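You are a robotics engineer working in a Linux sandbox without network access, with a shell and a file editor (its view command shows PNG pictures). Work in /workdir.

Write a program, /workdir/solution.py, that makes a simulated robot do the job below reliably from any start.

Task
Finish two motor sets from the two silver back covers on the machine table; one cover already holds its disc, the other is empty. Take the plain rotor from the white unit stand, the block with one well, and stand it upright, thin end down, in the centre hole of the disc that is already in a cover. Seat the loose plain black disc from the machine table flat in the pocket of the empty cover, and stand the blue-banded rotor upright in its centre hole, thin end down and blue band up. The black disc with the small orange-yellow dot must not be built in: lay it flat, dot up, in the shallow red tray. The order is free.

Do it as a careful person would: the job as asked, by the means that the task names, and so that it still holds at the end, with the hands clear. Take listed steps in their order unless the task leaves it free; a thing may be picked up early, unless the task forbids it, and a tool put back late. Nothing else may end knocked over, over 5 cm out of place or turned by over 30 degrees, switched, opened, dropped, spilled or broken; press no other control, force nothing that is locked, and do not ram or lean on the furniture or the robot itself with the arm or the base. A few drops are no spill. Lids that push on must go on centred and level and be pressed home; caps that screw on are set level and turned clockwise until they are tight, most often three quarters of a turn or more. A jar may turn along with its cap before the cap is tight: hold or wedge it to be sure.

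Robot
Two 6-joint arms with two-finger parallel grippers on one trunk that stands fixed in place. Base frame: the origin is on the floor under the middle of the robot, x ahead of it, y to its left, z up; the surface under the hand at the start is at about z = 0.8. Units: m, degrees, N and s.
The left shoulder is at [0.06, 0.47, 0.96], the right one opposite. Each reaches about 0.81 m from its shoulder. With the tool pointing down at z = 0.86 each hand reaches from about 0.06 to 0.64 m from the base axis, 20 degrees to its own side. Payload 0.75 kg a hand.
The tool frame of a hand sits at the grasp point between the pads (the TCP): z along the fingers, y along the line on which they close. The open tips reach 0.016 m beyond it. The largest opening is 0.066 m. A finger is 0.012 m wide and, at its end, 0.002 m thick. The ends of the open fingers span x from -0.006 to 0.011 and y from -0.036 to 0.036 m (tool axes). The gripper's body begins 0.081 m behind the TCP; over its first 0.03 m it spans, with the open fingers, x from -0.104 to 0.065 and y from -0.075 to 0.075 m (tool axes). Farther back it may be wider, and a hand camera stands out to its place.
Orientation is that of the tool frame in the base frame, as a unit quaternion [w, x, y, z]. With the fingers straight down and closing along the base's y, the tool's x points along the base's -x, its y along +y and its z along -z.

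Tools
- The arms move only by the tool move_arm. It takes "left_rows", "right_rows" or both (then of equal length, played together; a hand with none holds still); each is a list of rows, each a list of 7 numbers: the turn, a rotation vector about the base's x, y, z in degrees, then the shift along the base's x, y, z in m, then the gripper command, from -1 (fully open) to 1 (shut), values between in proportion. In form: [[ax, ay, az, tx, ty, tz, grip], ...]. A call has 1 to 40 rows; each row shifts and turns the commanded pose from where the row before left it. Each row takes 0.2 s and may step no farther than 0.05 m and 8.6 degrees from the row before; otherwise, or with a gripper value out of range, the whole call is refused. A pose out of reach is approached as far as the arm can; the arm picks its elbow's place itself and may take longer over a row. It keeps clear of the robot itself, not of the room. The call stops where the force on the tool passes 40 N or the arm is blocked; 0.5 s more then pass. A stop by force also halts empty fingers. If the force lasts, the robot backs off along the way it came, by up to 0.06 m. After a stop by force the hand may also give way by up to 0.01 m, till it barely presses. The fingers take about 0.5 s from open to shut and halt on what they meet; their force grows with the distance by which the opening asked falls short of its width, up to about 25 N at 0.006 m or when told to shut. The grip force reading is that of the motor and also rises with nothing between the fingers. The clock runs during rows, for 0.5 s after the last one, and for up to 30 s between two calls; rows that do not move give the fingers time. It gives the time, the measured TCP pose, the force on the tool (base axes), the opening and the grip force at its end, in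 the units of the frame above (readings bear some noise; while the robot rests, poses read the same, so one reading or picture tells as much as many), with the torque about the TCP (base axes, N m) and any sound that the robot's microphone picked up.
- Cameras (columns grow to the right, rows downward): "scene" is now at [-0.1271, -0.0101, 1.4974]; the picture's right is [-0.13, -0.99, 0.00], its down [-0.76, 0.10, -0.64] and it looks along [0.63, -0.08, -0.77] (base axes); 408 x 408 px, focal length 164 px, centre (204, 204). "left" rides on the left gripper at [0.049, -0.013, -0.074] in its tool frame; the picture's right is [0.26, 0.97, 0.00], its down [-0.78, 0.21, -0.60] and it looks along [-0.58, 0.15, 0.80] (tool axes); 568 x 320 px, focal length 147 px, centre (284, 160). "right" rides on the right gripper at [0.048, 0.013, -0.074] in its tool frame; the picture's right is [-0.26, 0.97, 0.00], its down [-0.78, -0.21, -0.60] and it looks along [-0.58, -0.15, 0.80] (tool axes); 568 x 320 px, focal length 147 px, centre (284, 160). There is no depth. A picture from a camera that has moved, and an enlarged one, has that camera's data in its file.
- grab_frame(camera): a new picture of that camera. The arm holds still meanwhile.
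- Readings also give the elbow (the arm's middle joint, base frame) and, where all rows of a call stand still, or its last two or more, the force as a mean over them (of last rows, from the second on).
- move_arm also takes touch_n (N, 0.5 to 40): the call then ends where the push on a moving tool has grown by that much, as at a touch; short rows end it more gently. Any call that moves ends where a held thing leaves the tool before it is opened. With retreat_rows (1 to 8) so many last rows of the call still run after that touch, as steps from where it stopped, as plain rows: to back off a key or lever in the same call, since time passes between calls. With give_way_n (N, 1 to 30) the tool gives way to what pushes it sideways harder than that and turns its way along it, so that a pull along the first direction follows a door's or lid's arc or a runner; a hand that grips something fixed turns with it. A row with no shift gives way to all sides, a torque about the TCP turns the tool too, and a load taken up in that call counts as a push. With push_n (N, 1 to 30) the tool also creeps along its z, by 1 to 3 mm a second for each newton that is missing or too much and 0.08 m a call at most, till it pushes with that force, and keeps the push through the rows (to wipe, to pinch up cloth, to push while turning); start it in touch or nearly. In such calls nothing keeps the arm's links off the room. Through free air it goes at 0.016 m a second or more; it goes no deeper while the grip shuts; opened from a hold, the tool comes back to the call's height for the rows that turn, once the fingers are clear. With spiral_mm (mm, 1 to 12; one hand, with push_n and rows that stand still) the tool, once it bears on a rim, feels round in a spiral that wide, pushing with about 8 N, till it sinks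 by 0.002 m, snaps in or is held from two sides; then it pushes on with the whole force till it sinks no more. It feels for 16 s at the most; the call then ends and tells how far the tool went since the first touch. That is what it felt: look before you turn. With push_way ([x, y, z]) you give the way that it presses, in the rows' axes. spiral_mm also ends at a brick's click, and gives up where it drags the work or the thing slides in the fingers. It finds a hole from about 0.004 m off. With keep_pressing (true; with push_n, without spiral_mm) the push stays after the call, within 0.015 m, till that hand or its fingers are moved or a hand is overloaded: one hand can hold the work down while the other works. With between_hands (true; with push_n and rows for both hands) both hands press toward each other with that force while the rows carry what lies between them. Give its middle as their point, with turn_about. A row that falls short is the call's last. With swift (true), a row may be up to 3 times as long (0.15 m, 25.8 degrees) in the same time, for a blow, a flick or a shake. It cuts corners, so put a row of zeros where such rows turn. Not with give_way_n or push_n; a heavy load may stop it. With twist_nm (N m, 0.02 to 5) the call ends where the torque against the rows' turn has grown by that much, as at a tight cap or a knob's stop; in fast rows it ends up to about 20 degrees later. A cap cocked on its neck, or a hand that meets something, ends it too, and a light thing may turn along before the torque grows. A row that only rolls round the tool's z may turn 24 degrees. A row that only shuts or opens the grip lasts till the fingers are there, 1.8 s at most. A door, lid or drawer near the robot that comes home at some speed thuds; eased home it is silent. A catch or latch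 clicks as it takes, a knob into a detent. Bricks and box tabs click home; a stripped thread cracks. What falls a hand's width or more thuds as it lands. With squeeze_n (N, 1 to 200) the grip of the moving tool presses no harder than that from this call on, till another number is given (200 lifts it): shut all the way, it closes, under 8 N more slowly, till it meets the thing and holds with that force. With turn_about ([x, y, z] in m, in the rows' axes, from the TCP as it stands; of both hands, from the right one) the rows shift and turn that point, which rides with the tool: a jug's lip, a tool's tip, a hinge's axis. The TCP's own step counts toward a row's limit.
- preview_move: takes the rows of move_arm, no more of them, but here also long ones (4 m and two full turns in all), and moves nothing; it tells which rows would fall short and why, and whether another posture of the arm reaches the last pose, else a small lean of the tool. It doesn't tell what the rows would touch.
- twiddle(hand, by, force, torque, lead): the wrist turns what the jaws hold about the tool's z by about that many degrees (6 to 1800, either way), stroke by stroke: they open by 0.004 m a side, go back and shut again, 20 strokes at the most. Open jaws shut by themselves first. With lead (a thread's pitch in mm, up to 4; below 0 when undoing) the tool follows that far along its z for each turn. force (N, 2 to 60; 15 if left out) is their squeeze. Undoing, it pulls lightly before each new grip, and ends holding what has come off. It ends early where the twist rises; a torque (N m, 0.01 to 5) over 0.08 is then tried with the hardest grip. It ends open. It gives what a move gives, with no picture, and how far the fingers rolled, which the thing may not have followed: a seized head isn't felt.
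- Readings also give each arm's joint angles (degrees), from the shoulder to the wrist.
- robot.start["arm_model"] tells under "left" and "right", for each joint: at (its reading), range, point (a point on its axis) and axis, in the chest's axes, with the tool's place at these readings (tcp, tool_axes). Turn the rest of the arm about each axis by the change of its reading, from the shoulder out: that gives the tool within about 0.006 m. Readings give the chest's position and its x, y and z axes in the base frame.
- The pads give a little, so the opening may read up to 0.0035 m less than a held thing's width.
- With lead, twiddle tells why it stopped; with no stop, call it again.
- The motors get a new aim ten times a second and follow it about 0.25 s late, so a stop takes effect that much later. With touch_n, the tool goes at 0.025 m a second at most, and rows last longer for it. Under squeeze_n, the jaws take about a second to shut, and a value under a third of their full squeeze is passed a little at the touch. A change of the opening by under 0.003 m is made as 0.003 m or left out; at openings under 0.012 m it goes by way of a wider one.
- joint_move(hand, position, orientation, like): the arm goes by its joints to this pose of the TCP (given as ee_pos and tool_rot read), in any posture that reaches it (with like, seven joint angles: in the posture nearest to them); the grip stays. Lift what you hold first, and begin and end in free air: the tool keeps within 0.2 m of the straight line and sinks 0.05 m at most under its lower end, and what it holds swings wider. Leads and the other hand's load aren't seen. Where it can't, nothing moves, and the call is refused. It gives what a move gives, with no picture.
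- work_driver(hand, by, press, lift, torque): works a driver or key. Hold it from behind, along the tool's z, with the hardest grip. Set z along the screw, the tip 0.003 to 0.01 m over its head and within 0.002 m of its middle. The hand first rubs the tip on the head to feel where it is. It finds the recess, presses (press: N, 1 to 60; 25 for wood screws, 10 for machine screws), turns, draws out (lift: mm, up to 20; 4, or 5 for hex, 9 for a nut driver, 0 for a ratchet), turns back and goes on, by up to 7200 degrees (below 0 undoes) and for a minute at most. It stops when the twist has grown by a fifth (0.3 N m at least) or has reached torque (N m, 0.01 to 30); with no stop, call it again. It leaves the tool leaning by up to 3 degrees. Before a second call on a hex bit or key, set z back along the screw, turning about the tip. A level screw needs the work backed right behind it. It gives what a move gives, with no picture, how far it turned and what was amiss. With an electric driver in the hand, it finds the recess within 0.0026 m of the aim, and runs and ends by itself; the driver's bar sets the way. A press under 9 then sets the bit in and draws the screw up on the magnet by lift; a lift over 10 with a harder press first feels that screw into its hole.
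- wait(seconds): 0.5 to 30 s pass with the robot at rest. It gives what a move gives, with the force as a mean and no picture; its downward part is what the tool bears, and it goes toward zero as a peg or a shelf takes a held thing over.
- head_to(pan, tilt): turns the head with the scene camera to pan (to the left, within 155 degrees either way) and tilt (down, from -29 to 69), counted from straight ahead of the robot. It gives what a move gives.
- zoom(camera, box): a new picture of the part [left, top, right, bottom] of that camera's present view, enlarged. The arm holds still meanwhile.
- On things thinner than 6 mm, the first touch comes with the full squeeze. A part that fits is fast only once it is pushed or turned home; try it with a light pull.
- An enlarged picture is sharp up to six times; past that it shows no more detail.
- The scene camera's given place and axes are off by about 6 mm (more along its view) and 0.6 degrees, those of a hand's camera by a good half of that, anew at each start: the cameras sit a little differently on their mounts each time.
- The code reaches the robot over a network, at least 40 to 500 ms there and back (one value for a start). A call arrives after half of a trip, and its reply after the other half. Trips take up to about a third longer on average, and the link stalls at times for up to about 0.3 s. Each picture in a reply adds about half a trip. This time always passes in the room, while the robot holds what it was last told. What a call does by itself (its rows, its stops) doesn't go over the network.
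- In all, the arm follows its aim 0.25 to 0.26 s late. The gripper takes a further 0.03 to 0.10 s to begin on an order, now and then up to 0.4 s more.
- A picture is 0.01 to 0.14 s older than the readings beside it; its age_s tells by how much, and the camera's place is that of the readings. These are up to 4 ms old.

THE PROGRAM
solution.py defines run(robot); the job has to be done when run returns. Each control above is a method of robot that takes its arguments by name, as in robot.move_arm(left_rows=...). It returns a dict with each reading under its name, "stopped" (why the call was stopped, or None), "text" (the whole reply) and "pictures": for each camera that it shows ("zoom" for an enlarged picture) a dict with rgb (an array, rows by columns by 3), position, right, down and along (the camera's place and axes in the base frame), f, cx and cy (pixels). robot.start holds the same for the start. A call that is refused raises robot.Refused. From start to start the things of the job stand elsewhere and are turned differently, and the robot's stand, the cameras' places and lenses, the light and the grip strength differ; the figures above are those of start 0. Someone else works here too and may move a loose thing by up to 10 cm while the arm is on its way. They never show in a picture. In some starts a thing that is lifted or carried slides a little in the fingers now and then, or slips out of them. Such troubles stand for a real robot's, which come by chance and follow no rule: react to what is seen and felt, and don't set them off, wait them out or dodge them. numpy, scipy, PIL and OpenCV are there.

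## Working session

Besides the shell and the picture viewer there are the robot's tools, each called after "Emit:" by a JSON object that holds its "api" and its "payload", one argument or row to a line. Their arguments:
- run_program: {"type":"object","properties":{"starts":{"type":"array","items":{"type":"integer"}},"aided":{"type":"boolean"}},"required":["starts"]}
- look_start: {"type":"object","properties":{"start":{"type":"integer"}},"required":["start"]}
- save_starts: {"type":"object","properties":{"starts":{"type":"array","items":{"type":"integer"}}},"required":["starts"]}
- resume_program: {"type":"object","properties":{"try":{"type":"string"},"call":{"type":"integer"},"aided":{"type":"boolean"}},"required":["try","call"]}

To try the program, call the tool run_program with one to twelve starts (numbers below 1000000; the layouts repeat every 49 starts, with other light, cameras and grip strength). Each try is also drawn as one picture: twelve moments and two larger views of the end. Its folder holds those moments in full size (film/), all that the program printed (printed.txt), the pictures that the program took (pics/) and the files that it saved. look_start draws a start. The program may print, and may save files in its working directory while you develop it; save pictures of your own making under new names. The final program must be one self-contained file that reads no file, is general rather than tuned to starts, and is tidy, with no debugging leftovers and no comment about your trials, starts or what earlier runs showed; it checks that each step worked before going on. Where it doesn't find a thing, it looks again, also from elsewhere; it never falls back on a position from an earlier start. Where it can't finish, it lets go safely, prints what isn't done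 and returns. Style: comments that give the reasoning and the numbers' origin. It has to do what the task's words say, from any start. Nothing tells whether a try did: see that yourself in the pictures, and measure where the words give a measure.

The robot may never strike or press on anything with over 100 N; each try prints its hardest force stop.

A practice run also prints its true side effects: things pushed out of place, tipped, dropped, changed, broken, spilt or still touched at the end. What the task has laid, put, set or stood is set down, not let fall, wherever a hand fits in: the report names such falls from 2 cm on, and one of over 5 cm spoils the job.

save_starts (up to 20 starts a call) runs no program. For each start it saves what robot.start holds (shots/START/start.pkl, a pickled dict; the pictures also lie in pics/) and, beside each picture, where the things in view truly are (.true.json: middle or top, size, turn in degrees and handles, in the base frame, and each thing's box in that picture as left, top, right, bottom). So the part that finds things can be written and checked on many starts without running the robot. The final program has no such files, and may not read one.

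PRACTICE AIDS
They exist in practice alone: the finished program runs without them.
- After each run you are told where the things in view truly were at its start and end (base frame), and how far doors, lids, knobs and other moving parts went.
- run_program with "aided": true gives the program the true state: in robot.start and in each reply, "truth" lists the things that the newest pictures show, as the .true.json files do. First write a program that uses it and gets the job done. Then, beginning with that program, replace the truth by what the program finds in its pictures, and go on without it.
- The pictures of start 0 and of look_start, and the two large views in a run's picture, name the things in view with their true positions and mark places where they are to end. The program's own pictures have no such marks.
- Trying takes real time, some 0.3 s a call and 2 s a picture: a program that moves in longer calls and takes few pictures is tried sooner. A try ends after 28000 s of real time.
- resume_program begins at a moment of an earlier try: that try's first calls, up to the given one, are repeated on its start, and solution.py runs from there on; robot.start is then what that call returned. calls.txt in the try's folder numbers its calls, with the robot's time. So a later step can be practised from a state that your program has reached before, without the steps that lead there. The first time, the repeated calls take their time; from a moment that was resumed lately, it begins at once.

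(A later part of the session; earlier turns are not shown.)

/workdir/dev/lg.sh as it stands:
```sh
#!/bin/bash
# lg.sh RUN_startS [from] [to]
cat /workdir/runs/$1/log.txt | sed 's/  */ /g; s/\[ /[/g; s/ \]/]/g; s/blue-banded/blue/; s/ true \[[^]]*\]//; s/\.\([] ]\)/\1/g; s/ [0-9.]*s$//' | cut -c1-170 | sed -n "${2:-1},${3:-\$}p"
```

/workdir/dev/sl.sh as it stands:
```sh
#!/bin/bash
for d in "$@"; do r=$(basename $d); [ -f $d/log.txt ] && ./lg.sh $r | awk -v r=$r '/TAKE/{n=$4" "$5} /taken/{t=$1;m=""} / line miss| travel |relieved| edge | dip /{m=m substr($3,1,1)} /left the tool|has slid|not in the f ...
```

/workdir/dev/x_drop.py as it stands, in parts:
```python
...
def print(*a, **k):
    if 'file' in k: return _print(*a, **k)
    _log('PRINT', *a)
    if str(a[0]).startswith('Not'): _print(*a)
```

```bash
cd /workdir/dev; ./lg.sh 033_start54 | grep -B22 -A16 "not go home" | cut -c1-130;  ./lg.sh 033_start87 | sed -n '/SET dotted/,/STOCK/p' | grep -v scene | cut -c1-140 | head -24
```

```text
 80.2 c30 v009 left plain rotor HELD ok f165 sup 0.70 n 77 sur 0.9 err [2 1.1 -1] tilt 0.4/1
 80.2 c31 v010 left filled cover ok f308 sup 0.97 n 32 sur 0.7 err [3.4 -0.3 -0] tilt 0.1/0
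 80.2 c31 v011 left built-in disc ok f308 sup 0.90 n 26 sur 1.0 err [2.7 0 0.4] tilt 0.1/0
 80.2 c31 v012 left plain rotor HELD ok f308 sup 0.80 n 56 sur 0.6 err [3.1 0.1 0.2] tilt 0.4/1
 80.2 c32 v013 left stand ok f646 sup 1.00 n 23 sur 2.0 err [3.4 -0.7 -0.1] tilt 0.1/0
 80.2 c33 v014 left dotted disc ok f826 sup 0.89 n 78 sur 2.1 err [1.9 -1.8 -0.3] tilt 0.1/0
 84.5 c34 line miss [0.2 1.5 -0.1 0.1 0.3] F [-8 3 -12] over -1.1
 84.5 c35 v015 left plain rotor HELD ok f167 sup 0.69 n 77 sur 0.8 err [1.8 -0.7 0.6] tilt 0.8/0
 84.5 c36 v016 left filled cover ok f470 sup 0.91 n 39 sur 1.2 err [1.7 -0.3 0] tilt 0.0/0
 84.5 c36 v017 left built-in disc ok f470 sup 1.00 n 30 sur 1.0 err [1.8 -0.2 0.4] tilt 0.1/0
 84.5 c37 v018 scene filled cover ok f1106 sup 0.79 n 46 sur 2.7 err [1.6 -2.8 0] tilt 0.0/0
 84.5 c37 v019 scene built-in disc ok f1106 sup 0.94 n 29 sur 1.3 err [1.4 -2.7 0.4] tilt 0.0/0
 84.5 c37 v020 scene plain rotor HELD ok f1106 sup 0.79 n 83 sur 1.3 err [1.8 -3.2 0.4] tilt 0.5/0
 88.0 c38 edge miss [0.5 -0.1 0.3 -0.3 -0.1] F [2 -1 -11]
 89.6 c39 dip miss [-1.2 0.9 -0.7 0.1 0.7] F [0 0 -12]
 91.2 c40 edge miss [-0.7 0.1 1.2 -0.3 -0.8] F [-2 2 -10]
 92.8 c41 edge miss [-0.1 0.2 1.5 -0.4 -1.4] F [3 -2 -10]
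 94.4 c42 dip miss [-1 0.6 2.5 -0.1 -0.6] F [4 -3 -8]
 96.0 c43 dip miss [-1.6 0.5 2.7 -0.1 -0.4] F [-2 -1 -10]
 98.5 c44 line miss [1.3 -2.2 7.9 -0.7 -0.1] F [-1 1 -5] over -0.9
 100.5 c45 line miss [1.2 -2.4 7.9 -0.7 -0.1] F [-2 1 -5] over -0.9
 102.5 c46 line miss [1.2 -2.4 7.9 -0.7 -0.2] F [-1 2 -3] over -0.9
 102.5 c46 PRINT the rotor does not go home
 105.7 c47 line miss [0.6 -0.9 1.1 -0.1 -0.1] F [4 -2 -10] over -1.0
 105.7 c47 SET plain rotor
 105.7 c48 v021 left plain rotor HELD ok f170 sup 0.62 n 69 sur 2.9 err [2.1 -3.4 0.7] tilt 0.3/1
 105.7 c49 v022 left plain rotor HELD ok f147 sup 0.64 n 70 sur 0.2 err [2.1 -4 0.4] tilt 1.2/1
 105.7 c49 relieved q [18.5 25.5 97.2 58.4 59.4 -110.8] over -1.0 limit 10.7
 109.2 c50 travel left to [466.1 182.6 924.2] miss [-0.3 0.2 0.4 -0.2 -0.1 0.1] q [18.3 22.8 100.8 61.6 56.6 -110.9] zero [-0.6 0.
 109.2 c51 v023 left plain rotor HELD ok f166 sup 0.71 n 79 sur 0.3 err [2.3 -3.5 0.5] tilt 0.3/2
 109.2 c52 v024 left filled cover ok f572 sup 0.94 n 31 sur 1.2 err [1.3 -2.4 0] tilt 0.0/0
 109.2 c52 v025 left built-in disc ok f572 sup 1.00 n 28 sur 1.6 err [1.6 -2.2 0.4] tilt 0.0/0
 109.2 c53 v026 left stand ok f693 sup 1.00 n 25 sur 1.9 err [1.9 -3.3 0.1] tilt 0.1/0
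 109.2 c54 v027 left dotted disc ok f827 sup 0.80 n 83 sur 1.2 err [0.6 -2.8 -0.4] tilt 0.1/0
 113.5 c55 line miss [-1.6 0.5 -0.4 0.3 0.2] F [-2 0 -10] over -1.2
 113.5 c56 v028 left plain rotor HELD ok f168 sup 0.65 n 74 sur 0.3 err [1 -2.9 -0.3] tilt 0.3/1
 113.5 c57 v029 left filled cover ok f511 sup 0.93 n 38 sur 1.2 err [0.7 -1.4 0.1] tilt 0.1/0
 113.5 c57 v030 left built-in disc ok f511 sup 0.97 n 30 sur 1.1 err [0.9 -1.4 0.5] tilt 0.1/0
 113.5 c58 v031 scene filled cover ok f1106 sup 0.80 n 47 sur 2.3 err [1.3 -2.9 0] tilt 0.1/0
 206.3 c120 SET dotted disc
 209.8 c121 line miss [0.4 2.1 1.7 0.5 0] F [5 21 -3] over -1.5
 209.8 c122 v062 right dotted disc HELD ok f608 sup 0.96 n 89 sur 0.1 err [3.2 2.4 0.2] tilt 0.7/1
 209.8 c122 relieved q [76.7 51.3 58.6 -40.7 90.3 116] over -1.5 limit 10.7
 221.5 c124 travel right to [722.3 -259.1 867.1] miss [-1.5 0.2 -2.8 0 0.6 -0.1] q [21.5 52.8 53.6 -26.9 36.5 36.7] zero [0.5 0.2 -0.3 -0.3 
 221.5 c125 v063 right dotted disc HELD ok f608 sup 0.91 n 85 sur 0.2 err [5.5 5 0.9] tilt 0.6/1
 221.5 c126 v064 right tray ok f216 sup 1.00 n 28 sur 1.8 err [5.7 6.1 0.1] tilt 0.1/0
 221.5 c126 v065 right dotted disc HELD ok f216 sup 0.99 n 90 sur 0.4 err [4.6 6.6 -0.5] tilt 0.7/1
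 224.3 c127 line miss [-1.5 1.9 -2.9 0 0.4] F [7 4 -5] over -0.5
 224.3 c128 v066 right tray ok f210 sup 1.00 n 41 sur 0.6 err [4.6 6.1 0.1] tilt 0.1/0
 224.3 c128 v067 right dotted disc HELD ok f210 sup 0.54 n 49 sur 0.7 err [4.4 6.5 -0.1] tilt 0.4/1
 226.2 c129 dip miss [-1.6 1.5 2.6 -0.2 0.9] F [-1 -1 -4]
 227.6 c130 jaws 66 -> 65.8
 230.9 c131 line miss [-0.3 -0.9 1.4 0.1 0.1] F [0 1 -1] over -1.6
 230.9 c132 v068 right dotted disc ok f366 sup 0.93 n 97 sur 1.0 err [4.3 7 0.2] tilt 0.4/0
 230.9 c132 TAKE blue rotor right lean 55
 234.4 c133 jaws 54 -> 54.1
 240.2 c134 travel right to [451.2 -247.6 914.5] miss [0.6 -0.5 5.3 -0.1 -0.3 -0.1] q [23.1 45.3 53 14.6 114.9 23] zero [0.6 0.1 -0 -0.2 -1.
 240.2 c134 fingers right True [-0.7 3.2 -2.5 0 0.1 0]
 240.2 c135 v069 right blue rotor ok f331 sup 0.72 n 136 sur 2.8 err [4 4.5 -0] tilt 90.0/90
 240.2 c136 v070 right empty cover ok f711 sup 0.70 n 16 sur 0.8 err [3.2 3.3 -0.3] tilt 0.3/0
 240.2 c136 v071 right plain disc FAIL f711 None err [3.3 3.7 0.1] tilt 0.3/0
 243.3 c137 line miss [0.1 -0.8 -1.4 -0 -0] F [19 7 0] over -2.5
 243.3 c138 v072 right blue rotor ok f240 sup 0.75 n 138 sur 2.2 err [4.1 4.4 -0.1] tilt 90.0/90
```

```bash
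cd /workdir/dev; for r in 033_start66 033_start67 032_start32; do grep -A40 "left the tool" ../runs/$r/log.txt | grep "find blue" | cut -c1-160; done; ./sl.sh ../runs/02[4-8]_* ../runs/031_* ../runs/032_* ../runs/033_* | cut -c1-90; python3 - <<'E'
import pickle,numpy as np
for r in ('033_start66','033_start67','033_start69','033_start71'):
    import re
    L=open(f'../runs/{r}/log.txt').read().splitlines()
    i=[k for k,l in enumerate(L) if 'DRAG' in l][0]
    print(r,[re.sub(r'.*HELD','',l)[:70] for l in L[i:i+5] if 'HELD' in l])
E
```

```text
 277.0 c140 find blue-banded rotor BlueRotor err [ 1.5 -0.4 -0. ] tilt 90.0/90 true [0.411, -0.227, 0.82]
 243.0 c151 find blue-banded rotor BlueRotor err [7.8 6.3 0. ] tilt 90.0/90 true [0.417, -0.251, 0.82]
 208.7 c135 find blue-banded rotor BlueRotor err [ 5.3 -2.7  0. ] tilt 90.0/90 true [0.429, -0.23, 0.82]
024_start10 dotted disc dt 12.2 lr in row 28
024_start10 dotted disc dt 7.4 l in row 4
025_start12 dotted disc dt 8.2 lr in row 6
025_start12 dotted disc dt 4.8  in row 12
025_start12 blue rotor dt 5  in row 14
025_start13 plain disc dt 9.2 lr in row 14
025_start13 plain disc dt 74.6 lrtleeedltttleleeee in the fingers,
026_start17 plain disc dt 2.9  in row 8
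026_start17 dotted disc dt 6.6 lr in row 8
026_start17 dotted disc dt 12.6 lr in row 27
026_start18 dotted disc dt 3.1  in row 9
026_start20 plain disc dt 3.7  in row 14
026_start20 dotted disc dt 11.5 lr in row 32
026_start20 dotted disc dt 57.2 lrttleeeeeeleeeeee in the fingers,
026_start22 blue rotor dt 17.3 lrt in the fingers,
028_start20 plain rotor dt 6.9 l in the fingers,
028_start20 plain rotor dt 29.5 llr in row 9
028_start22 plain rotor dt 6.4 l in the fingers,
028_start22 blue rotor dt 28.2 lrtll in the fingers,
028_start5 plain rotor dt 5.6 l in the fingers,
032_start32 blue rotor dt 6.6 l in row 14
032_start53 dotted disc dt 8.4 lr in row 5
033_start54 dotted disc dt 8.4 lr in row 11
033_start66 blue rotor dt 7.6 l in row 6
033_start67 blue rotor dt 7.6 l in row 6
033_start66 []
033_start67 []
033_start69 [' ok f173 sup 0.64 n 93 sur 0.4 err [ 2.1  0.  -2.5] tilt 89.8/90 true ']
033_start71 [' ok f161 sup 0.67 n 98 sur 1.0 err [ 1.1  2.6 -0.6] tilt 89.1/90 true ']
```

```bash
cd /workdir/dev; ls; cp -r parts parts_033; wc -l parts/*; cat build.sh; cat parts/10_geometry.py
```

```text
__pycache__
base.py
build.sh
cal.py
e1.py
e2.py
e3.py
ed.py
fing.py
fing2.py
hooks.py
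ins.sh
lg.sh
lib.py
m1.py
m2.py
m3.py
mkx.py
mont.py
off.py
parts
parts_024
parts_026
parts_029
parts_031
plot.py
pnp.py
show.py
sl.sh
st.sh
t10.py
t11.py
t12.py
t13.py
t14.py
t15.py
t16.py
t17.py
t18.py
t19.py
t20.py
t21.py
t22.py
t23.py
t24.py
t25.py
t26.py
t27.py
t28.py
t29.py
t30.py
t31.py
t32.py
t33.py
t34.py
t35.py
t36.py
t37.py
t38.py
t39.py
t40.py
t41.py
t42.py
t43.py
t44.py
t45.py
t46.py
t47.py
t48.py
t50.py
t51.py
t52.py
t6.py
t7.py
t8.py
t9.py
vis0.py
x_drop.py
x_fric.py
x_lift.py
x_scatter.py
x_slide.py
   183 parts/10_geometry.py
   133 parts/20_pictures.py
   289 parts/30_shapes.py
   157 parts/40_belief.py
   229 parts/50_arm.py
   444 parts/60_world.py
   286 parts/70_plans.py
   408 parts/80_job.py
  2129 total
#!/bin/bash
cd /workdir/dev; if [ "$1" = final ]; then cat parts/*.py > ../solution.py; else cat parts/*.py hooks.py $1 > ../solution.py; fi; python3 -m py_compile ../solution.py
import collections
import contextlib
import functools
import itertools

import cv2
import numpy as np
from scipy.spatial.transform import Rotation

MM = 0.001
DEG = np.pi / 180
UP = np.array([0.0, 0.0, 1.0])
TABLE_Z = 0.8           # as the task gives it; the filter refines it


class Trouble(Exception):
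    """A step did not come out as it should; the text says what was seen."""


# ---------------------------------------------------------------- geometry

def rot(vector):
    """Rotation matrix of a rotation vector."""
    return cv2.Rodrigues(np.asarray(vector, float))[0]


def rotvec(matrix):
    """Rotation vector of a rotation matrix (the direct form is exact for small turns)."""
    cos = (np.trace(matrix) - 1) / 2
    if cos < -0.9:
        return Rotation.from_matrix(matrix).as_rotvec()
    skew = (matrix - matrix.T)[[2, 0, 1], [1, 2, 0]] / 2
    sin = np.linalg.norm(skew)
    return skew * (np.arctan2(sin, cos) / sin if sin > 1e-9 else 1.0)


def unit(v):
    return np.asarray(v, float) / np.linalg.norm(v, axis=-1, keepdims=True)


def frame(place=(0, 0, 0), axes=None):
    pose = np.eye(4)
    pose[:3, 3] = place
    if axes is not None:
        pose[:3, :3] = axes
    return pose


def inverse(pose):
    return frame(-pose[:3, :3].T @ pose[:3, 3], pose[:3, :3].T)


def apply(pose, points):
    return np.asarray(points) @ pose[:3, :3].T + pose[:3, 3]


def nudged(pose, twist):
    """The pose shifted by twist[:3] and turned about its own origin by twist[3:]."""
    return frame(pose[:3, 3] + twist[:3], rot(twist[3:]) @ pose[:3, :3])


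def corrected(pose, twist):
    """The same for a twist in the pose's own axes."""
    return pose @ nudged(np.eye(4), twist)


def shifted(pose, shift):
    return frame(pose[:3, 3] + shift, pose[:3, :3])


def upright_at(pose):
    """A frame with the base's axes at the origin of a pose, in that pose's coordinates."""
    return frame(axes=pose[:3, :3].T)


def twist_between(start, end):
    return np.r_[end[:3, 3] - start[:3, 3], rotvec(end[:3, :3] @ start[:3, :3].T)]


def spreads(shift_mm, turn_degrees):
    """Spread of a twist: three shifts and three turns, each given once for all or singly."""
    return np.r_[np.ones(3) * shift_mm * MM, np.ones(3) * turn_degrees * DEG]


def attitude(heading, lean):
    """Tool axes with the fingers leaning from straight down toward a heading, the jaws level.

    With a positive lean the hand's camera is on the low side and looks under what is held.
    """
    return rot(heading * UP) @ rot([0, -lean, 0]) @ np.diag([-1.0, 1.0, -1.0])


def bearing(v):
    return np.arctan2(v[1], v[0])


def angle_about(axis, start, end):
    """The turn about an axis that brings one direction nearest to another."""
    return np.arctan2(np.linalg.det([axis, start, end]), start @ end - (axis @ start) * (axis @ end))


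def tilt_of(pose):
    return np.arccos(np.clip(pose[2, 2], -1, 1))


def circle(count):
    """Level unit vectors all round."""
    angles = np.arange(count) * 2 * np.pi / count
    return np.stack([np.cos(angles), np.sin(angles), 0 * angles], 1)


class Chain:
    """One arm's kinematics in the base frame, from the model that the robot reports."""

    JOINTS = [0, 1, 3, 4, 5, 6]     # the third of the seven readings is a fixed joint

    def __init__(self, start, side):
        model = start["arm_model"][side]
        chest = np.array(start["chest position"])
        self.at = np.radians(model["at"])[self.JOINTS]
        self.points = np.array(model["point"])[self.JOINTS] + chest
        self.axes = unit(np.array(model["axis"])[self.JOINTS])
        left, _, right = np.linalg.svd(np.array(model["tool_axes"]).T)
        self.tool = frame(np.array(model["tcp"]) + chest, left @ right)
        self.shoulder = self.points[1]
        self.range = np.radians(model["range"])[self.JOINTS]
        # Plans keep off the joint stops, off the stretched elbow (straight at 11 degrees) and
        # off the straight wrist, where the robot's own solver would flip the forearm.
        self.roomy = self.range + np.array([4, -4]) * DEG
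        self.roomy[2, 0] = 24 * DEG
        self.roomy[3] = -140 * DEG, 140 * DEG
        self.roomy[4, 0] = 16 * DEG

    def forward(self, joints):
        """Tool pose, and the place and direction of each joint's axis."""
        turn, shift = np.eye(3), np.zeros(3)
        points, axes = np.empty((6, 3)), np.empty((6, 3))
        for i in range(6):
            points[i], axes[i] = turn @ self.points[i] + shift, turn @ self.axes[i]
            turn = turn @ rot(self.axes[i] * (joints[i] - self.at[i]))
            shift = points[i] - turn @ self.points[i]
        return frame(shift, turn) @ self.tool, points, axes

    def pose(self, joints):
        return self.forward(joints)[0]

    def jacobian(self, joints):
        pose, points, axes = self.forward(joints)
        return pose, np.vstack([np.cross(axes, pose[:3, 3] - points).T, axes.T])

    def torques(self, joints, load):
        """Gravity's torque on each joint (N m): of the arm itself, and of a load (kg) at the TCP.

        The masses of upper arm, forearm and hand are those usual for an arm of this build.
        """
        pose, points, axes = self.forward(joints)
        shoulder, elbow, wrist = points[[1, 2, 4]]
        places = np.array([0.26 * shoulder + 0.74 * elbow, 0.37 * elbow + 0.63 * wrist,
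                           (wrist + pose[:3, 3]) / 2, pose[:3, 3]])
        per_kg = (np.cross(places[:, None] - points, -9.81 * UP) * axes).sum(2)
        per_kg[0, 2:] = per_kg[1, 3:] = 0
        return np.array([0.79, 0.74, 0.7]) @ per_kg[:3], load * per_kg[3]

    def solve(self, goal):
        """Joint angles for a tool pose, elbow up and wrist bent forward; None if out of reach.

        The wrist's three axes meet in a point, so each joint in turn has one thing to aim.
        """
        shoulder, elbow, wrist = self.points[[1, 2, 4]]
        target = apply(goal @ inverse(self.tool), wrist) - shoulder
        upper, fore = np.linalg.norm([elbow - shoulder, wrist - elbow], axis=1)
        cos_bend = (target @ target - upper ** 2 - fore ** 2) / (2 * upper * fore)
        if abs(cos_bend) > 1:
            return None
        joints = self.at.copy()
        joints[2] += np.arccos(cos_bend) - angle_about(self.axes[2], elbow - shoulder, wrist - elbow)
        for i, column in ((0, None), (1, None), (3, 2), (4, 2), (5, 0)):
            pose, points, axes = self.forward(joints)
            now, wanted = (points[4] - shoulder, target) if i < 2 else (pose[:3, column], goal[:3, column])
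            joints[i] += angle_about(axes[i], now, wanted)
        return (joints + np.pi) % (2 * np.pi) - np.pi
```

```bash
cd /workdir/dev; cat parts/20_pictures.py parts/30_shapes.py
```

```text
# ---------------------------------------------------------------- pictures

# What an edge of an outline looks like. The first three have a sign: the named quantity grows
# along the edge's normal. Polished steel mirrors its surroundings, so its edges have none.
BRIGHTER, BLUER, REDDER, ANY_EDGE = range(4)

# Colours at the level of View, where the table is at about 150; wide enough for a colour cast.
COLOURS = {
    "black": lambda r, g, b: r + g + b < 3 * 65,
    "bright": lambda r, g, b: r + g + b > 3 * 100,
    "red": lambda r, g, b: r > 1.35 * g + 5,
    "blue": lambda r, g, b: (b > 1.35 * r + 12) & (b > 1.08 * g),
    "yellow": lambda r, g, b: (r > 1.3 * b + 25) & (g > b + 15),
}


def sample(image, pixels):
    """Bilinear samples at an (n, m, 2) array of pixels."""
    pixels = pixels.astype(np.float32)
    return cv2.remap(image, pixels[..., 0], pixels[..., 1], cv2.INTER_LINEAR)


class View:
    """A picture with its camera's data."""

    def __init__(self, picture):
        self.rgb, self.f = picture["rgb"], picture["f"]
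        self.centre = np.array([picture["cx"], picture["cy"]]) - 0.5    # as an array index
        self.size = np.array(self.rgb.shape[1::-1])
        left, _, right = np.linalg.svd(np.stack([picture[k] for k in ("right", "down", "along")], 1))
        self.read_pose = frame(picture["position"], left @ right)
        # Scaled to a fixed level, so that thresholds hold in any light.
        self.level = 150 / max(np.percentile(self.rgb[::4, ::4].mean(2), 80), 60)
        self.hidden = np.zeros(self.rgb.shape[:2], np.uint8)    # where the fingers are
        self._gradients, self._fields = {}, {}

    def project(self, points):
        return self.centre + self.f * points[..., :2] / np.maximum(points[..., 2:], 1e-3)

    def from_above(self, camera, low, high, pixel):
        """What a camera at the same place would show of the table between two corners if it
        looked straight down. There a thing keeps its size wherever it lies."""
        centre = np.array([camera[0, 3] - low[0], high[1] - camera[1, 3]]) / pixel
        xs, ys = np.meshgrid(np.arange(low[0] + pixel / 2, high[0], pixel), np.arange(high[1] - pixel / 2, low[1], -pixel))
        pixels = self.project(apply(inverse(camera), np.stack([xs, ys, 0 * xs + TABLE_Z], -1)))
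        view = View(dict(rgb=sample(self.rgb, pixels), f=(camera[2, 3] - TABLE_Z) / pixel, cx=centre[0], cy=centre[1],
                         position=camera[:3, 3], right=[1, 0, 0], down=[0, -1, 0], along=-UP))
        view.level = self.level
        return view

    def pixel_rates(self, points, origin):
        """How the pixels of points move with a twist of their body about origin: (n, 2, 6)."""
        rates = np.zeros((len(points), 2, 3))
        rates[:, 0, 0] = rates[:, 1, 1] = 1
        rates[:, :, 2] = -points[:, :2] / points[:, 2:]
        rates *= (self.f / points[:, 2])[:, None, None]
        return np.concatenate([rates, np.cross((points - origin)[:, None], rates)], 2)

    def shows(self, pixels, border=3):
        inside = ((pixels > border) & (pixels < self.size - 1 - border)).all(-1)
        u, v = np.clip(np.rint(pixels), 0, self.size - 1).astype(int).T
        return inside & (self.hidden[v, u] == 0)

    def share(self, colour, points):
        """What share of the points that show has this colour; none if hardly any show."""
        pixels = self.project(points)
        u, v = np.rint(pixels[self.shows(pixels)]).astype(int).T
        return COLOURS[colour](*(self.rgb[v, u] * self.level).T).mean() if len(u) > 5 else 0.0

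    def gradients(self, blur):
        """Gradients (along u, along v) of brightness, blueness and redness."""
        if blur not in self._gradients:
            rgb = (self.rgb * self.level).astype(np.float32)
            red, green, blue = cv2.split(cv2.GaussianBlur(rgb, (0, 0), blur))
            layers = cv2.merge([(red + green + blue) / 3, blue - red, red - green])
            self._gradients[blur] = [cv2.Sobel(layers, cv2.CV_32F, *way, scale=blur / 8)
                                     for way in ((1, 0), (0, 1))]
        return self._gradients[blur]

    def field(self, look, blur):
        """Edge directions as two layers, of length near 1 on clear edges and near 0 on grain."""
        if (look, blur) not in self._fields:
            du, dv = self.gradients(blur)
            if look == ANY_EDGE:    # the doubled angle takes the sign away
                size = (du ** 2 + dv ** 2).sum(2) + 3.0 ** 2
                layers = (du ** 2 - dv ** 2).sum(2) / size, 2 * (du * dv).sum(2) / size
            else:
                du, dv = du[..., look], dv[..., look]
                size = np.sqrt(du ** 2 + dv ** 2 + 5.0 ** 2)
                layers = du / size, dv / size
            self._fields[look, blur] = layers
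        return self._fields[look, blur]

    def score_shifts(self, pixels, normals, looks, reach, blur, stride, shares=1.0):
        """How well an outline lies on edges (1: all of it) at each shift up to reach pixels."""
        steps = int(np.ceil(reach / stride))
        pad = steps * stride
        total = np.zeros((2 * steps + 1, 2 * steps + 1), np.float32)
        doubled = np.stack([normals[:, 0] ** 2 - normals[:, 1] ** 2, 2 * normals.prod(1)], 1)
        weights = (np.where(looks == ANY_EDGE, doubled.T, normals.T) * shares).T.astype(np.float32)
        centres = np.rint(pixels).astype(int)
        first = np.maximum(0, -((centres - pad) // stride))     # clip the window to the picture
        last = np.minimum(2 * steps, (self.size - 1 - centres + pad) // stride) + 1
        low, high = centres - pad + first * stride, centres - pad + (last - 1) * stride + 1
        for look, weight, a, b, c, d in itertools.compress(zip(looks, weights, first, last, low, high),
                                                           (last > first).all(1)):
            for layer, factor in zip(self.field(look, blur), weight):
                total[a[1]:b[1], a[0]:b[0]] += factor * layer[c[1]:d[1]:stride, c[0]:d[0]:stride]
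        offsets = np.arange(-pad, pad + 1, stride)
        return total / len(pixels), np.stack(np.meshgrid(offsets, offsets), -1)

    def find_edges(self, pixels, normals, looks, reach):
        """Distance along each normal to the best edge within reach, and whether there is one."""
        steps = np.arange(-reach, reach + 0.1, 0.5)
        line = pixels[:, None] + normals[:, None] * steps[:, None]
        du, dv = (sample(layers, line) for layers in self.gradients(1.0))
        nu, nv = normals[:, 0, None, None], normals[:, 1, None, None]
        across, along = du * nu + dv * nv, du * nv - dv * nu
        rows, layer, signless = np.arange(len(pixels)), np.minimum(looks, 2), looks == ANY_EDGE
        across, along = (np.where(signless[:, None], np.linalg.norm(g, axis=2), g[rows, :, layer])
                         for g in (across, along))
        middle = across[:, 1:-1]
        peak = ((middle >= across[:, :-2]) & (middle >= across[:, 2:]) & (middle > 3.5)
                & (np.abs(along[:, 1:-1]) < 0.4 * middle + 1))
        # Reflections inside steel are often stronger than its outline, so strength counts
        # little there and nearness decides.
        merit = np.where(signless[:, None], np.minimum(middle, 10), np.minimum(middle, 30))
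        best = (peak * merit / (1 + (steps[1:-1] / reach) ** 2)).argmax(1)
        a, b, c = (across[rows, best + k] for k in range(3))
        fraction = np.clip((a - c) / np.minimum(2 * (a - 2 * b + c), -1e-6), -0.5, 0.5)
        return steps[best + 1] + 0.5 * fraction, peak[rows, best]


# ---------------------------------------------------------------- shapes
# The parts' sizes were measured on enlarged pictures. An outline is a table with one row per
# edge point: place (3), tangent (3), direction in which the look grows (3), look (1).

def edge_rows(points, tangents, outward, look):
    rows = np.empty((len(points), 10))
    rows[:, :3], rows[:, 3:6], rows[:, 6:9], rows[:, 9] = points, tangents, outward, look
    return rows


def ring(radius, height, count, look, sign=1):
    outward = circle(count)
    tangents = outward[:, [1, 0, 2]] * [-1, 1, 0]
    return edge_rows(radius * outward + height * UP, tangents, sign * outward, look)


def segment(start, end, count, outward, look):
    points = start + (np.arange(count)[:, None] + 0.5) / count * (end - start)
    return edge_rows(points, unit(end - start), outward, look)


def prism_rim(corners, height, look):
    """Top rim of an upright prism, its corners given counterclockwise; a point every 7 mm."""
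    corners = np.c_[corners, np.full(len(corners), height)]
    return np.vstack([segment(a, b, round(np.linalg.norm(b - a) / (7 * MM)), unit(np.cross(b - a, UP)), look)
                      for a, b in zip(corners, np.roll(corners, -1, 0))])


def facing(rim, eye):
    """Which rows of an upright wall's rim lie on the side toward the eye."""
    return ((eye - rim[:, :3])[:, :2] * rim[:, 6:8]).sum(1) > 0


def wall_outline(rim, depth, eye):
    """Outline of an upright body from its top rim: the near side shows the foot instead."""
    rim = rim.copy()
    rim[facing(rim, eye), 2] -= depth
    return rim


def rectangle(half_x, half_y):
    return np.array([[half_x, half_y], [-half_x, half_y], [-half_x, -half_y], [half_x, -half_y]])


def patch(radii, height):
    """Points on level rings, where a colour is looked for."""
    return np.vstack([radius * MM * circle(60) + height * UP for radius in radii])


def behind(cylinders, points, eye):
    """Which points are hidden from the eye by coaxial cylinders (bottom, top, radius)."""
    ray = eye - points + 1e-9
    a, b = (ray[:, :2] ** 2).sum(1), (ray[:, :2] * points[:, :2]).sum(1)
    hidden = np.zeros(len(points), bool)
    for bottom, top, radius in cylinders:
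        slack = 0.2 * MM        # so that a body does not hide its own outline
        square = b ** 2 - a * ((points[:, :2] ** 2).sum(1) - (radius - slack) ** 2)
        root = np.sqrt(np.maximum(square, 0))
        ends = (np.array([[bottom + slack], [top - slack]]) - points[:, 2]) / ray[:, 2]
        enter = np.maximum(np.maximum((-b - root) / a, ends.min(0)), 0)
        hidden |= (square > 0) & (enter < np.minimum(np.minimum((root - b) / a, ends.max(0)), 1))
    return hidden


def gap_from(*beyond):
    """Distance from a body, given how far points lie beyond its bounds; negative inside."""
    beyond = np.column_stack(beyond)
    return np.linalg.norm(np.maximum(beyond, 0), axis=1) + np.minimum(beyond.max(1), 0)


class Shape:
    """cylinders hide what is behind them; colour is found at the points of spots; yaws is
    the turns that a search tries, up to the angle after which the shape repeats; misfit is the
    share by which a fitted outline may be off in size; with a support of sure, a search ends."""

    cylinders, colour, spots, yaws, misfit, sure = [], None, None, [0.0], 0.003, 0.58

    @classmethod
    def bare(cls, rows, pose, screens=()):
        """The rows that a camera sees past the shape itself and past screens (pose, cylinders)."""
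        eye = inverse(pose)[:3, 3]
        for into, cylinders in [(np.eye(4), cls.cylinders), *screens]:
            rows = rows[~behind(cylinders, apply(into, rows[:, :3]), apply(into, eye))]
        return rows

    @classmethod
    def edges(cls, pose, screens=()):
        return cls.bare(cls.outline(inverse(pose)[:3, 3]), pose, screens)

    @classmethod
    def has_colour(cls, view, pose, screens=()):
        return not cls.colour or view.share(cls.colour, apply(pose, cls.bare(cls.spots, pose, screens))) > 0.4

    @classmethod
    def gap(cls, points):
        radii, z = np.hypot(points[:, 0], points[:, 1]), points[:, 2]
        return np.min([gap_from(radii - radius, np.maximum(bottom - z, z - top))
                       for bottom, top, radius in cls.cylinders], 0)

    @classmethod
    def surface(cls):
        """Points that stand for the shape when it is carried."""
        return np.vstack([radius * circle(12) + z * UP for *ends, radius in cls.cylinders for z in ends])


class Disc(Shape):
    """Black disc with a bright hub. Its origin is the middle of its top face."""

    RADIUS, THICKNESS, HUB, MASS = 29.5 * MM, 9 * MM, 9 * MM, 0.15
    cylinders = [(-THICKNESS, 0, RADIUS)]
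    colour, spots, sure = "black", patch(range(12, 28, 2), 0), 0.8
    rim, hub = ring(RADIUS, 0, 64, BRIGHTER), ring(HUB, 0, 40, BRIGHTER, -1)
    resting = frame((0, 0, TABLE_Z + THICKNESS))

    @classmethod
    def outline(cls, eye):
        return np.vstack([wall_outline(cls.rim, cls.THICKNESS, eye), cls.hub])


class SeatedDisc(Disc):
    """In a pocket's shade the black rim does not show; the hub does."""

    @classmethod
    def outline(cls, eye):
        return cls.hub


class Cover(Shape):
    """Square cover with cut corners, a round boss and a pocket. Origin: the middle of its foot."""

    HALF, CORNER, PLATE, TOP = 40 * MM, 26.1 * MM, 20 * MM, 24 * MM
    FLOOR, POCKET, MOUTH = 13 * MM, 31.5 * MM, 32.7 * MM
    yaws, resting = np.arange(0, 90, 15) * DEG, frame((0, 0, TABLE_Z))
    rim = prism_rim([(HALF, CORNER), (CORNER, HALF), (-CORNER, HALF), (-HALF, CORNER), (-HALF, -CORNER),
                     (-CORNER, -HALF), (CORNER, -HALF), (HALF, -CORNER)], PLATE, ANY_EDGE)
    mouth = ring(MOUTH, TOP, 32, ANY_EDGE)
    seat = frame((0, 0, FLOOR + Disc.THICKNESS))

    @classmethod
    def outline(cls, eye):
        return np.vstack([wall_outline(cls.rim, cls.PLATE, eye), cls.mouth])

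    @classmethod
    def gap(cls, points):
        across = np.abs(points[:, :2])
        corner = (across.sum(1) - cls.HALF - cls.CORNER) / np.sqrt(2)
        return gap_from(np.maximum(across.max(1) - cls.HALF, corner), points[:, 2] - cls.TOP)


class EmptyCover(Cover):
    """The bearing on the pocket's floor is matt: hole, light ring, dark seal, light ring."""

    bearing = np.vstack([ring(radius * MM, Cover.FLOOR, 24, BRIGHTER, sign)
                         for radius, sign in ((6.8, 1), (9.2, -1), (11.9, 1))])

    @classmethod
    def outline(cls, eye):
        points = cls.bearing[:, :3]
        at_mouth = points + (eye - points) * (cls.TOP - cls.FLOOR) / (eye[2] - cls.FLOOR)
        return np.vstack([super().outline(eye), cls.bearing[np.hypot(*at_mouth[:, :2].T) < cls.POCKET]])


class Rotor(Shape):
    """Stepped steel shaft. Origin: the middle of its thick body; z points from the thin end."""

    FOOT, RADIUS, MASS = -67 * MM, 20 * MM, 0.65
    cylinders = (np.array([(0, 24, 6), (24, 30, 8.5), (30, 36, 12), (36, 98, 20), (98, 104, 11),
                           (104, 160, 9.5)]) * MM + [FOOT, FOOT, 0])
    yaws, resting = np.arange(0, 360, 5) * DEG, frame((0, 0, TABLE_Z + RADIUS), rot([0, np.pi / 2, 0]))
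    foot, on_foot = frame(FOOT * UP), frame(-FOOT * UP)     # the foot in the rotor's frame, and the reverse
    misfit = 0.03       # as the light falls, the end plates show one edge or the other
    # The chamfered foot, two steps, the body's ends and the chamfered top; the seams in the body.
    rims, seams = (np.vstack([ring(radius * MM, (height - 67) * MM, count, ANY_EDGE) for height, radius, count in rings])
                   for rings in ([(0, 5, 16), (24, 8.5, 12), (30, 12, 12), (36, 20, 24), (98, 20, 24), (160, 8.5, 12)],
                                 [(38.2, 20, 20), (67, 20, 24), (95.8, 20, 20)]))
    flank = np.vstack([segment(np.array([radius, 0, bottom + MM]), np.array([radius, 0, top - MM]), count, UP, 0)
                       for (bottom, top, radius), count in zip(cylinders, (12, 2, 2, 18, 1, 12))])

    @classmethod
    def outline(cls, eye):
        radii, heights = cls.flank[:, :1], cls.flank[:, 2:3]
        grazing = np.arccos(np.minimum(radii / np.hypot(eye[0], eye[1]), 1))
        rows = [cls.rims, cls.seams] if np.linalg.norm(eye) < 0.25 else [cls.rims]      # too fine from afar
        for angles in (bearing(eye) - grazing, bearing(eye) + grazing):     # where the sight grazes it
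            outward = np.c_[np.cos(angles), np.sin(angles), 0 * angles]
            rows.append(edge_rows(radii * outward + heights * UP, UP, outward, ANY_EDGE))
        return np.vstack(rows)

    @classmethod
    def heights_for(cls, width):
        """Heights on the axis, about 12 mm apart, at which the rotor is nearest to this width."""
        misses = np.abs(2 * cls.cylinders[:, 2] - width)
        return [height for bottom, top, _ in cls.cylinders[misses < misses.min() + 3.5 * MM]
                for height in np.arange(bottom + 4 * MM, top, 12 * MM)]


class BlueRotor(Rotor):
    BAND = Rotor.FOOT + 108 * MM, Rotor.FOOT + 118.5 * MM
    colour, spots = "blue", patch([9.6], np.mean(BAND) + MM)
    band = np.vstack([ring(9.6 * MM, height, 24, BLUER) for height in BAND])
    band[:, 6:9] = np.repeat([UP, -UP], 24, 0)

    @classmethod
    def outline(cls, eye):
        return np.vstack([super().outline(eye), cls.band])


class Stand(Shape):
    """White block with the well in its middle. Origin: the middle of its foot."""

    HALF, TOP = 55 * MM, 68 * MM
    cylinders = [(0, TOP, HALF)]
    colour, spots = "bright", patch([35, 45], TOP)
    yaws, resting = np.arange(0, 90, 10) * DEG, frame((0, 0, TABLE_Z))
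    rim = prism_rim(rectangle(HALF, HALF), TOP, ANY_EDGE)
    seat = frame((0, 0, TOP + 31 * MM))     # the rotor's body, 62 mm long, rests on the top

    @classmethod
    def outline(cls, eye):
        return np.vstack([wall_outline(cls.rim, cls.TOP, eye), cls.rim[facing(cls.rim, eye)]])

    @classmethod
    def gap(cls, points):
        return gap_from(np.abs(points[:, :2]) - cls.HALF, points[:, 2] - cls.TOP)


class Tray(Shape):
    """Shallow red tray. Origin: the middle of its foot."""

    HALF, TOP, FLOOR, WALL = np.array([78, 73]) * MM, 30 * MM, 4 * MM, 4 * MM
    colour, spots = "red", patch([20, 40, 60], 10 * MM)
    yaws, resting = np.arange(0, 180, 10) * DEG, frame((0, 0, TABLE_Z))
    rim = prism_rim(rectangle(*HALF), TOP, REDDER)
    rim = rim[(np.abs(rim[:, :2]) < HALF - 10 * MM).any(1)]     # the corners are round

    @classmethod
    def outline(cls, eye):
        return wall_outline(cls.rim, cls.TOP, eye) * ([1] * 6 + [-1] * 3 + [1])

    @classmethod
    def holds(cls, pose):
        """Whether a disc at this pose is in the tray. Beside it, it would be far farther out."""
        return (np.abs(pose[:2, 3]) < cls.HALF - Disc.RADIUS / 2).all() and pose[2, 3] < cls.TOP

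    @classmethod
    def gap(cls, points):
        """From the wall, taken 10 mm thicker outward so that no finger seems to fit through it."""
        beyond = gap_from(np.abs(points[:, :2]) - cls.HALF)
        return gap_from(np.maximum(beyond - 10 * MM, -beyond - cls.WALL), points[:, 2] - cls.TOP)


class Gripper:
    """The hand in its tool frame; a finger's y counts outward from its pad."""

    TIP, TIP_X = 15.5 * MM, (-4 * MM, 6.4 * MM)
    POINT = frame((np.mean(TIP_X), 0, TIP))     # the end of the shut fingers
    PAD = 3 * MM * UP                           # where a rotor's axis passes between them
    # The three straight edges of a fingertip that the hand's camera sees, and their outsides.
    EDGES = np.array([[(6.44, 2.09, 15), (10.34, 10.77, -5), (1, 0, 0)],
                      [(5, 0, 15.42), (-2.5, 0, 15.5), (0, -0.5, 1)],
                      [(-3.96, 0.11, 14), (-11.4, 2.14, -6), (-1, -0.5, 0)]]) * MM
    TAPER = np.array([[(-4, 0, 15.5), (-4, 2, 15.5), (6.4, 2, 15.5), (6.4, 0, 15.5)],
                      [(-27, 4, -55), (-27, 30, -55), (20, 31, -55), (20, 4, -55)]]) * MM
    # With its bow and its slide, this is what a finger hides from the camera.
    HULL = np.vstack([*TAPER, np.array([(20, 41, -41), (22, 50, -66), (-27, 0, -80)]) * MM])
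    # Spheres of 12 mm that fill the body, the bracket behind it and the camera.
    BODY = np.array([(*point, 12) for point in itertools.chain(
        itertools.product((-23, 0, 23), range(-63, 64, 21), (-87, -105, -122)),
        itertools.product((-92, -70, -48), (-18, 0, 18), (-97, -122)),
        itertools.product((40, 54), (-15, 0, 15), (-78, -95)))]) * MM

    @staticmethod
    def on_both(points, opening):
        return [(points + [0, opening / 2, 0]) * [1, side, 1] for side in (1, -1)]

    @classmethod
    def outline(cls, opening):
        return np.vstack([segment(*(line + [0, opening / 2, 0]) * [1, side, 1], 10, outward * [1, side, 1], BRIGHTER)
                          for side in (1, -1) for line, outward in zip(cls.EDGES[:, :2], cls.EDGES[:, 2])])

    @classmethod
    def fingers(cls, opening):
        """Points along the fingers' edges."""
        shares = np.array([0, 0.06, 0.12, 0.2, 0.3, 0.4, 0.55, 0.7, 0.85, 1])[:, None, None]
        corners = cls.TAPER[0] + shares * (cls.TAPER[1] - cls.TAPER[0])
        points = np.concatenate([corners, (corners + np.roll(corners, 1, 1)) / 2]).reshape(-1, 3)
        return np.vstack(cls.on_both(points, opening))
```

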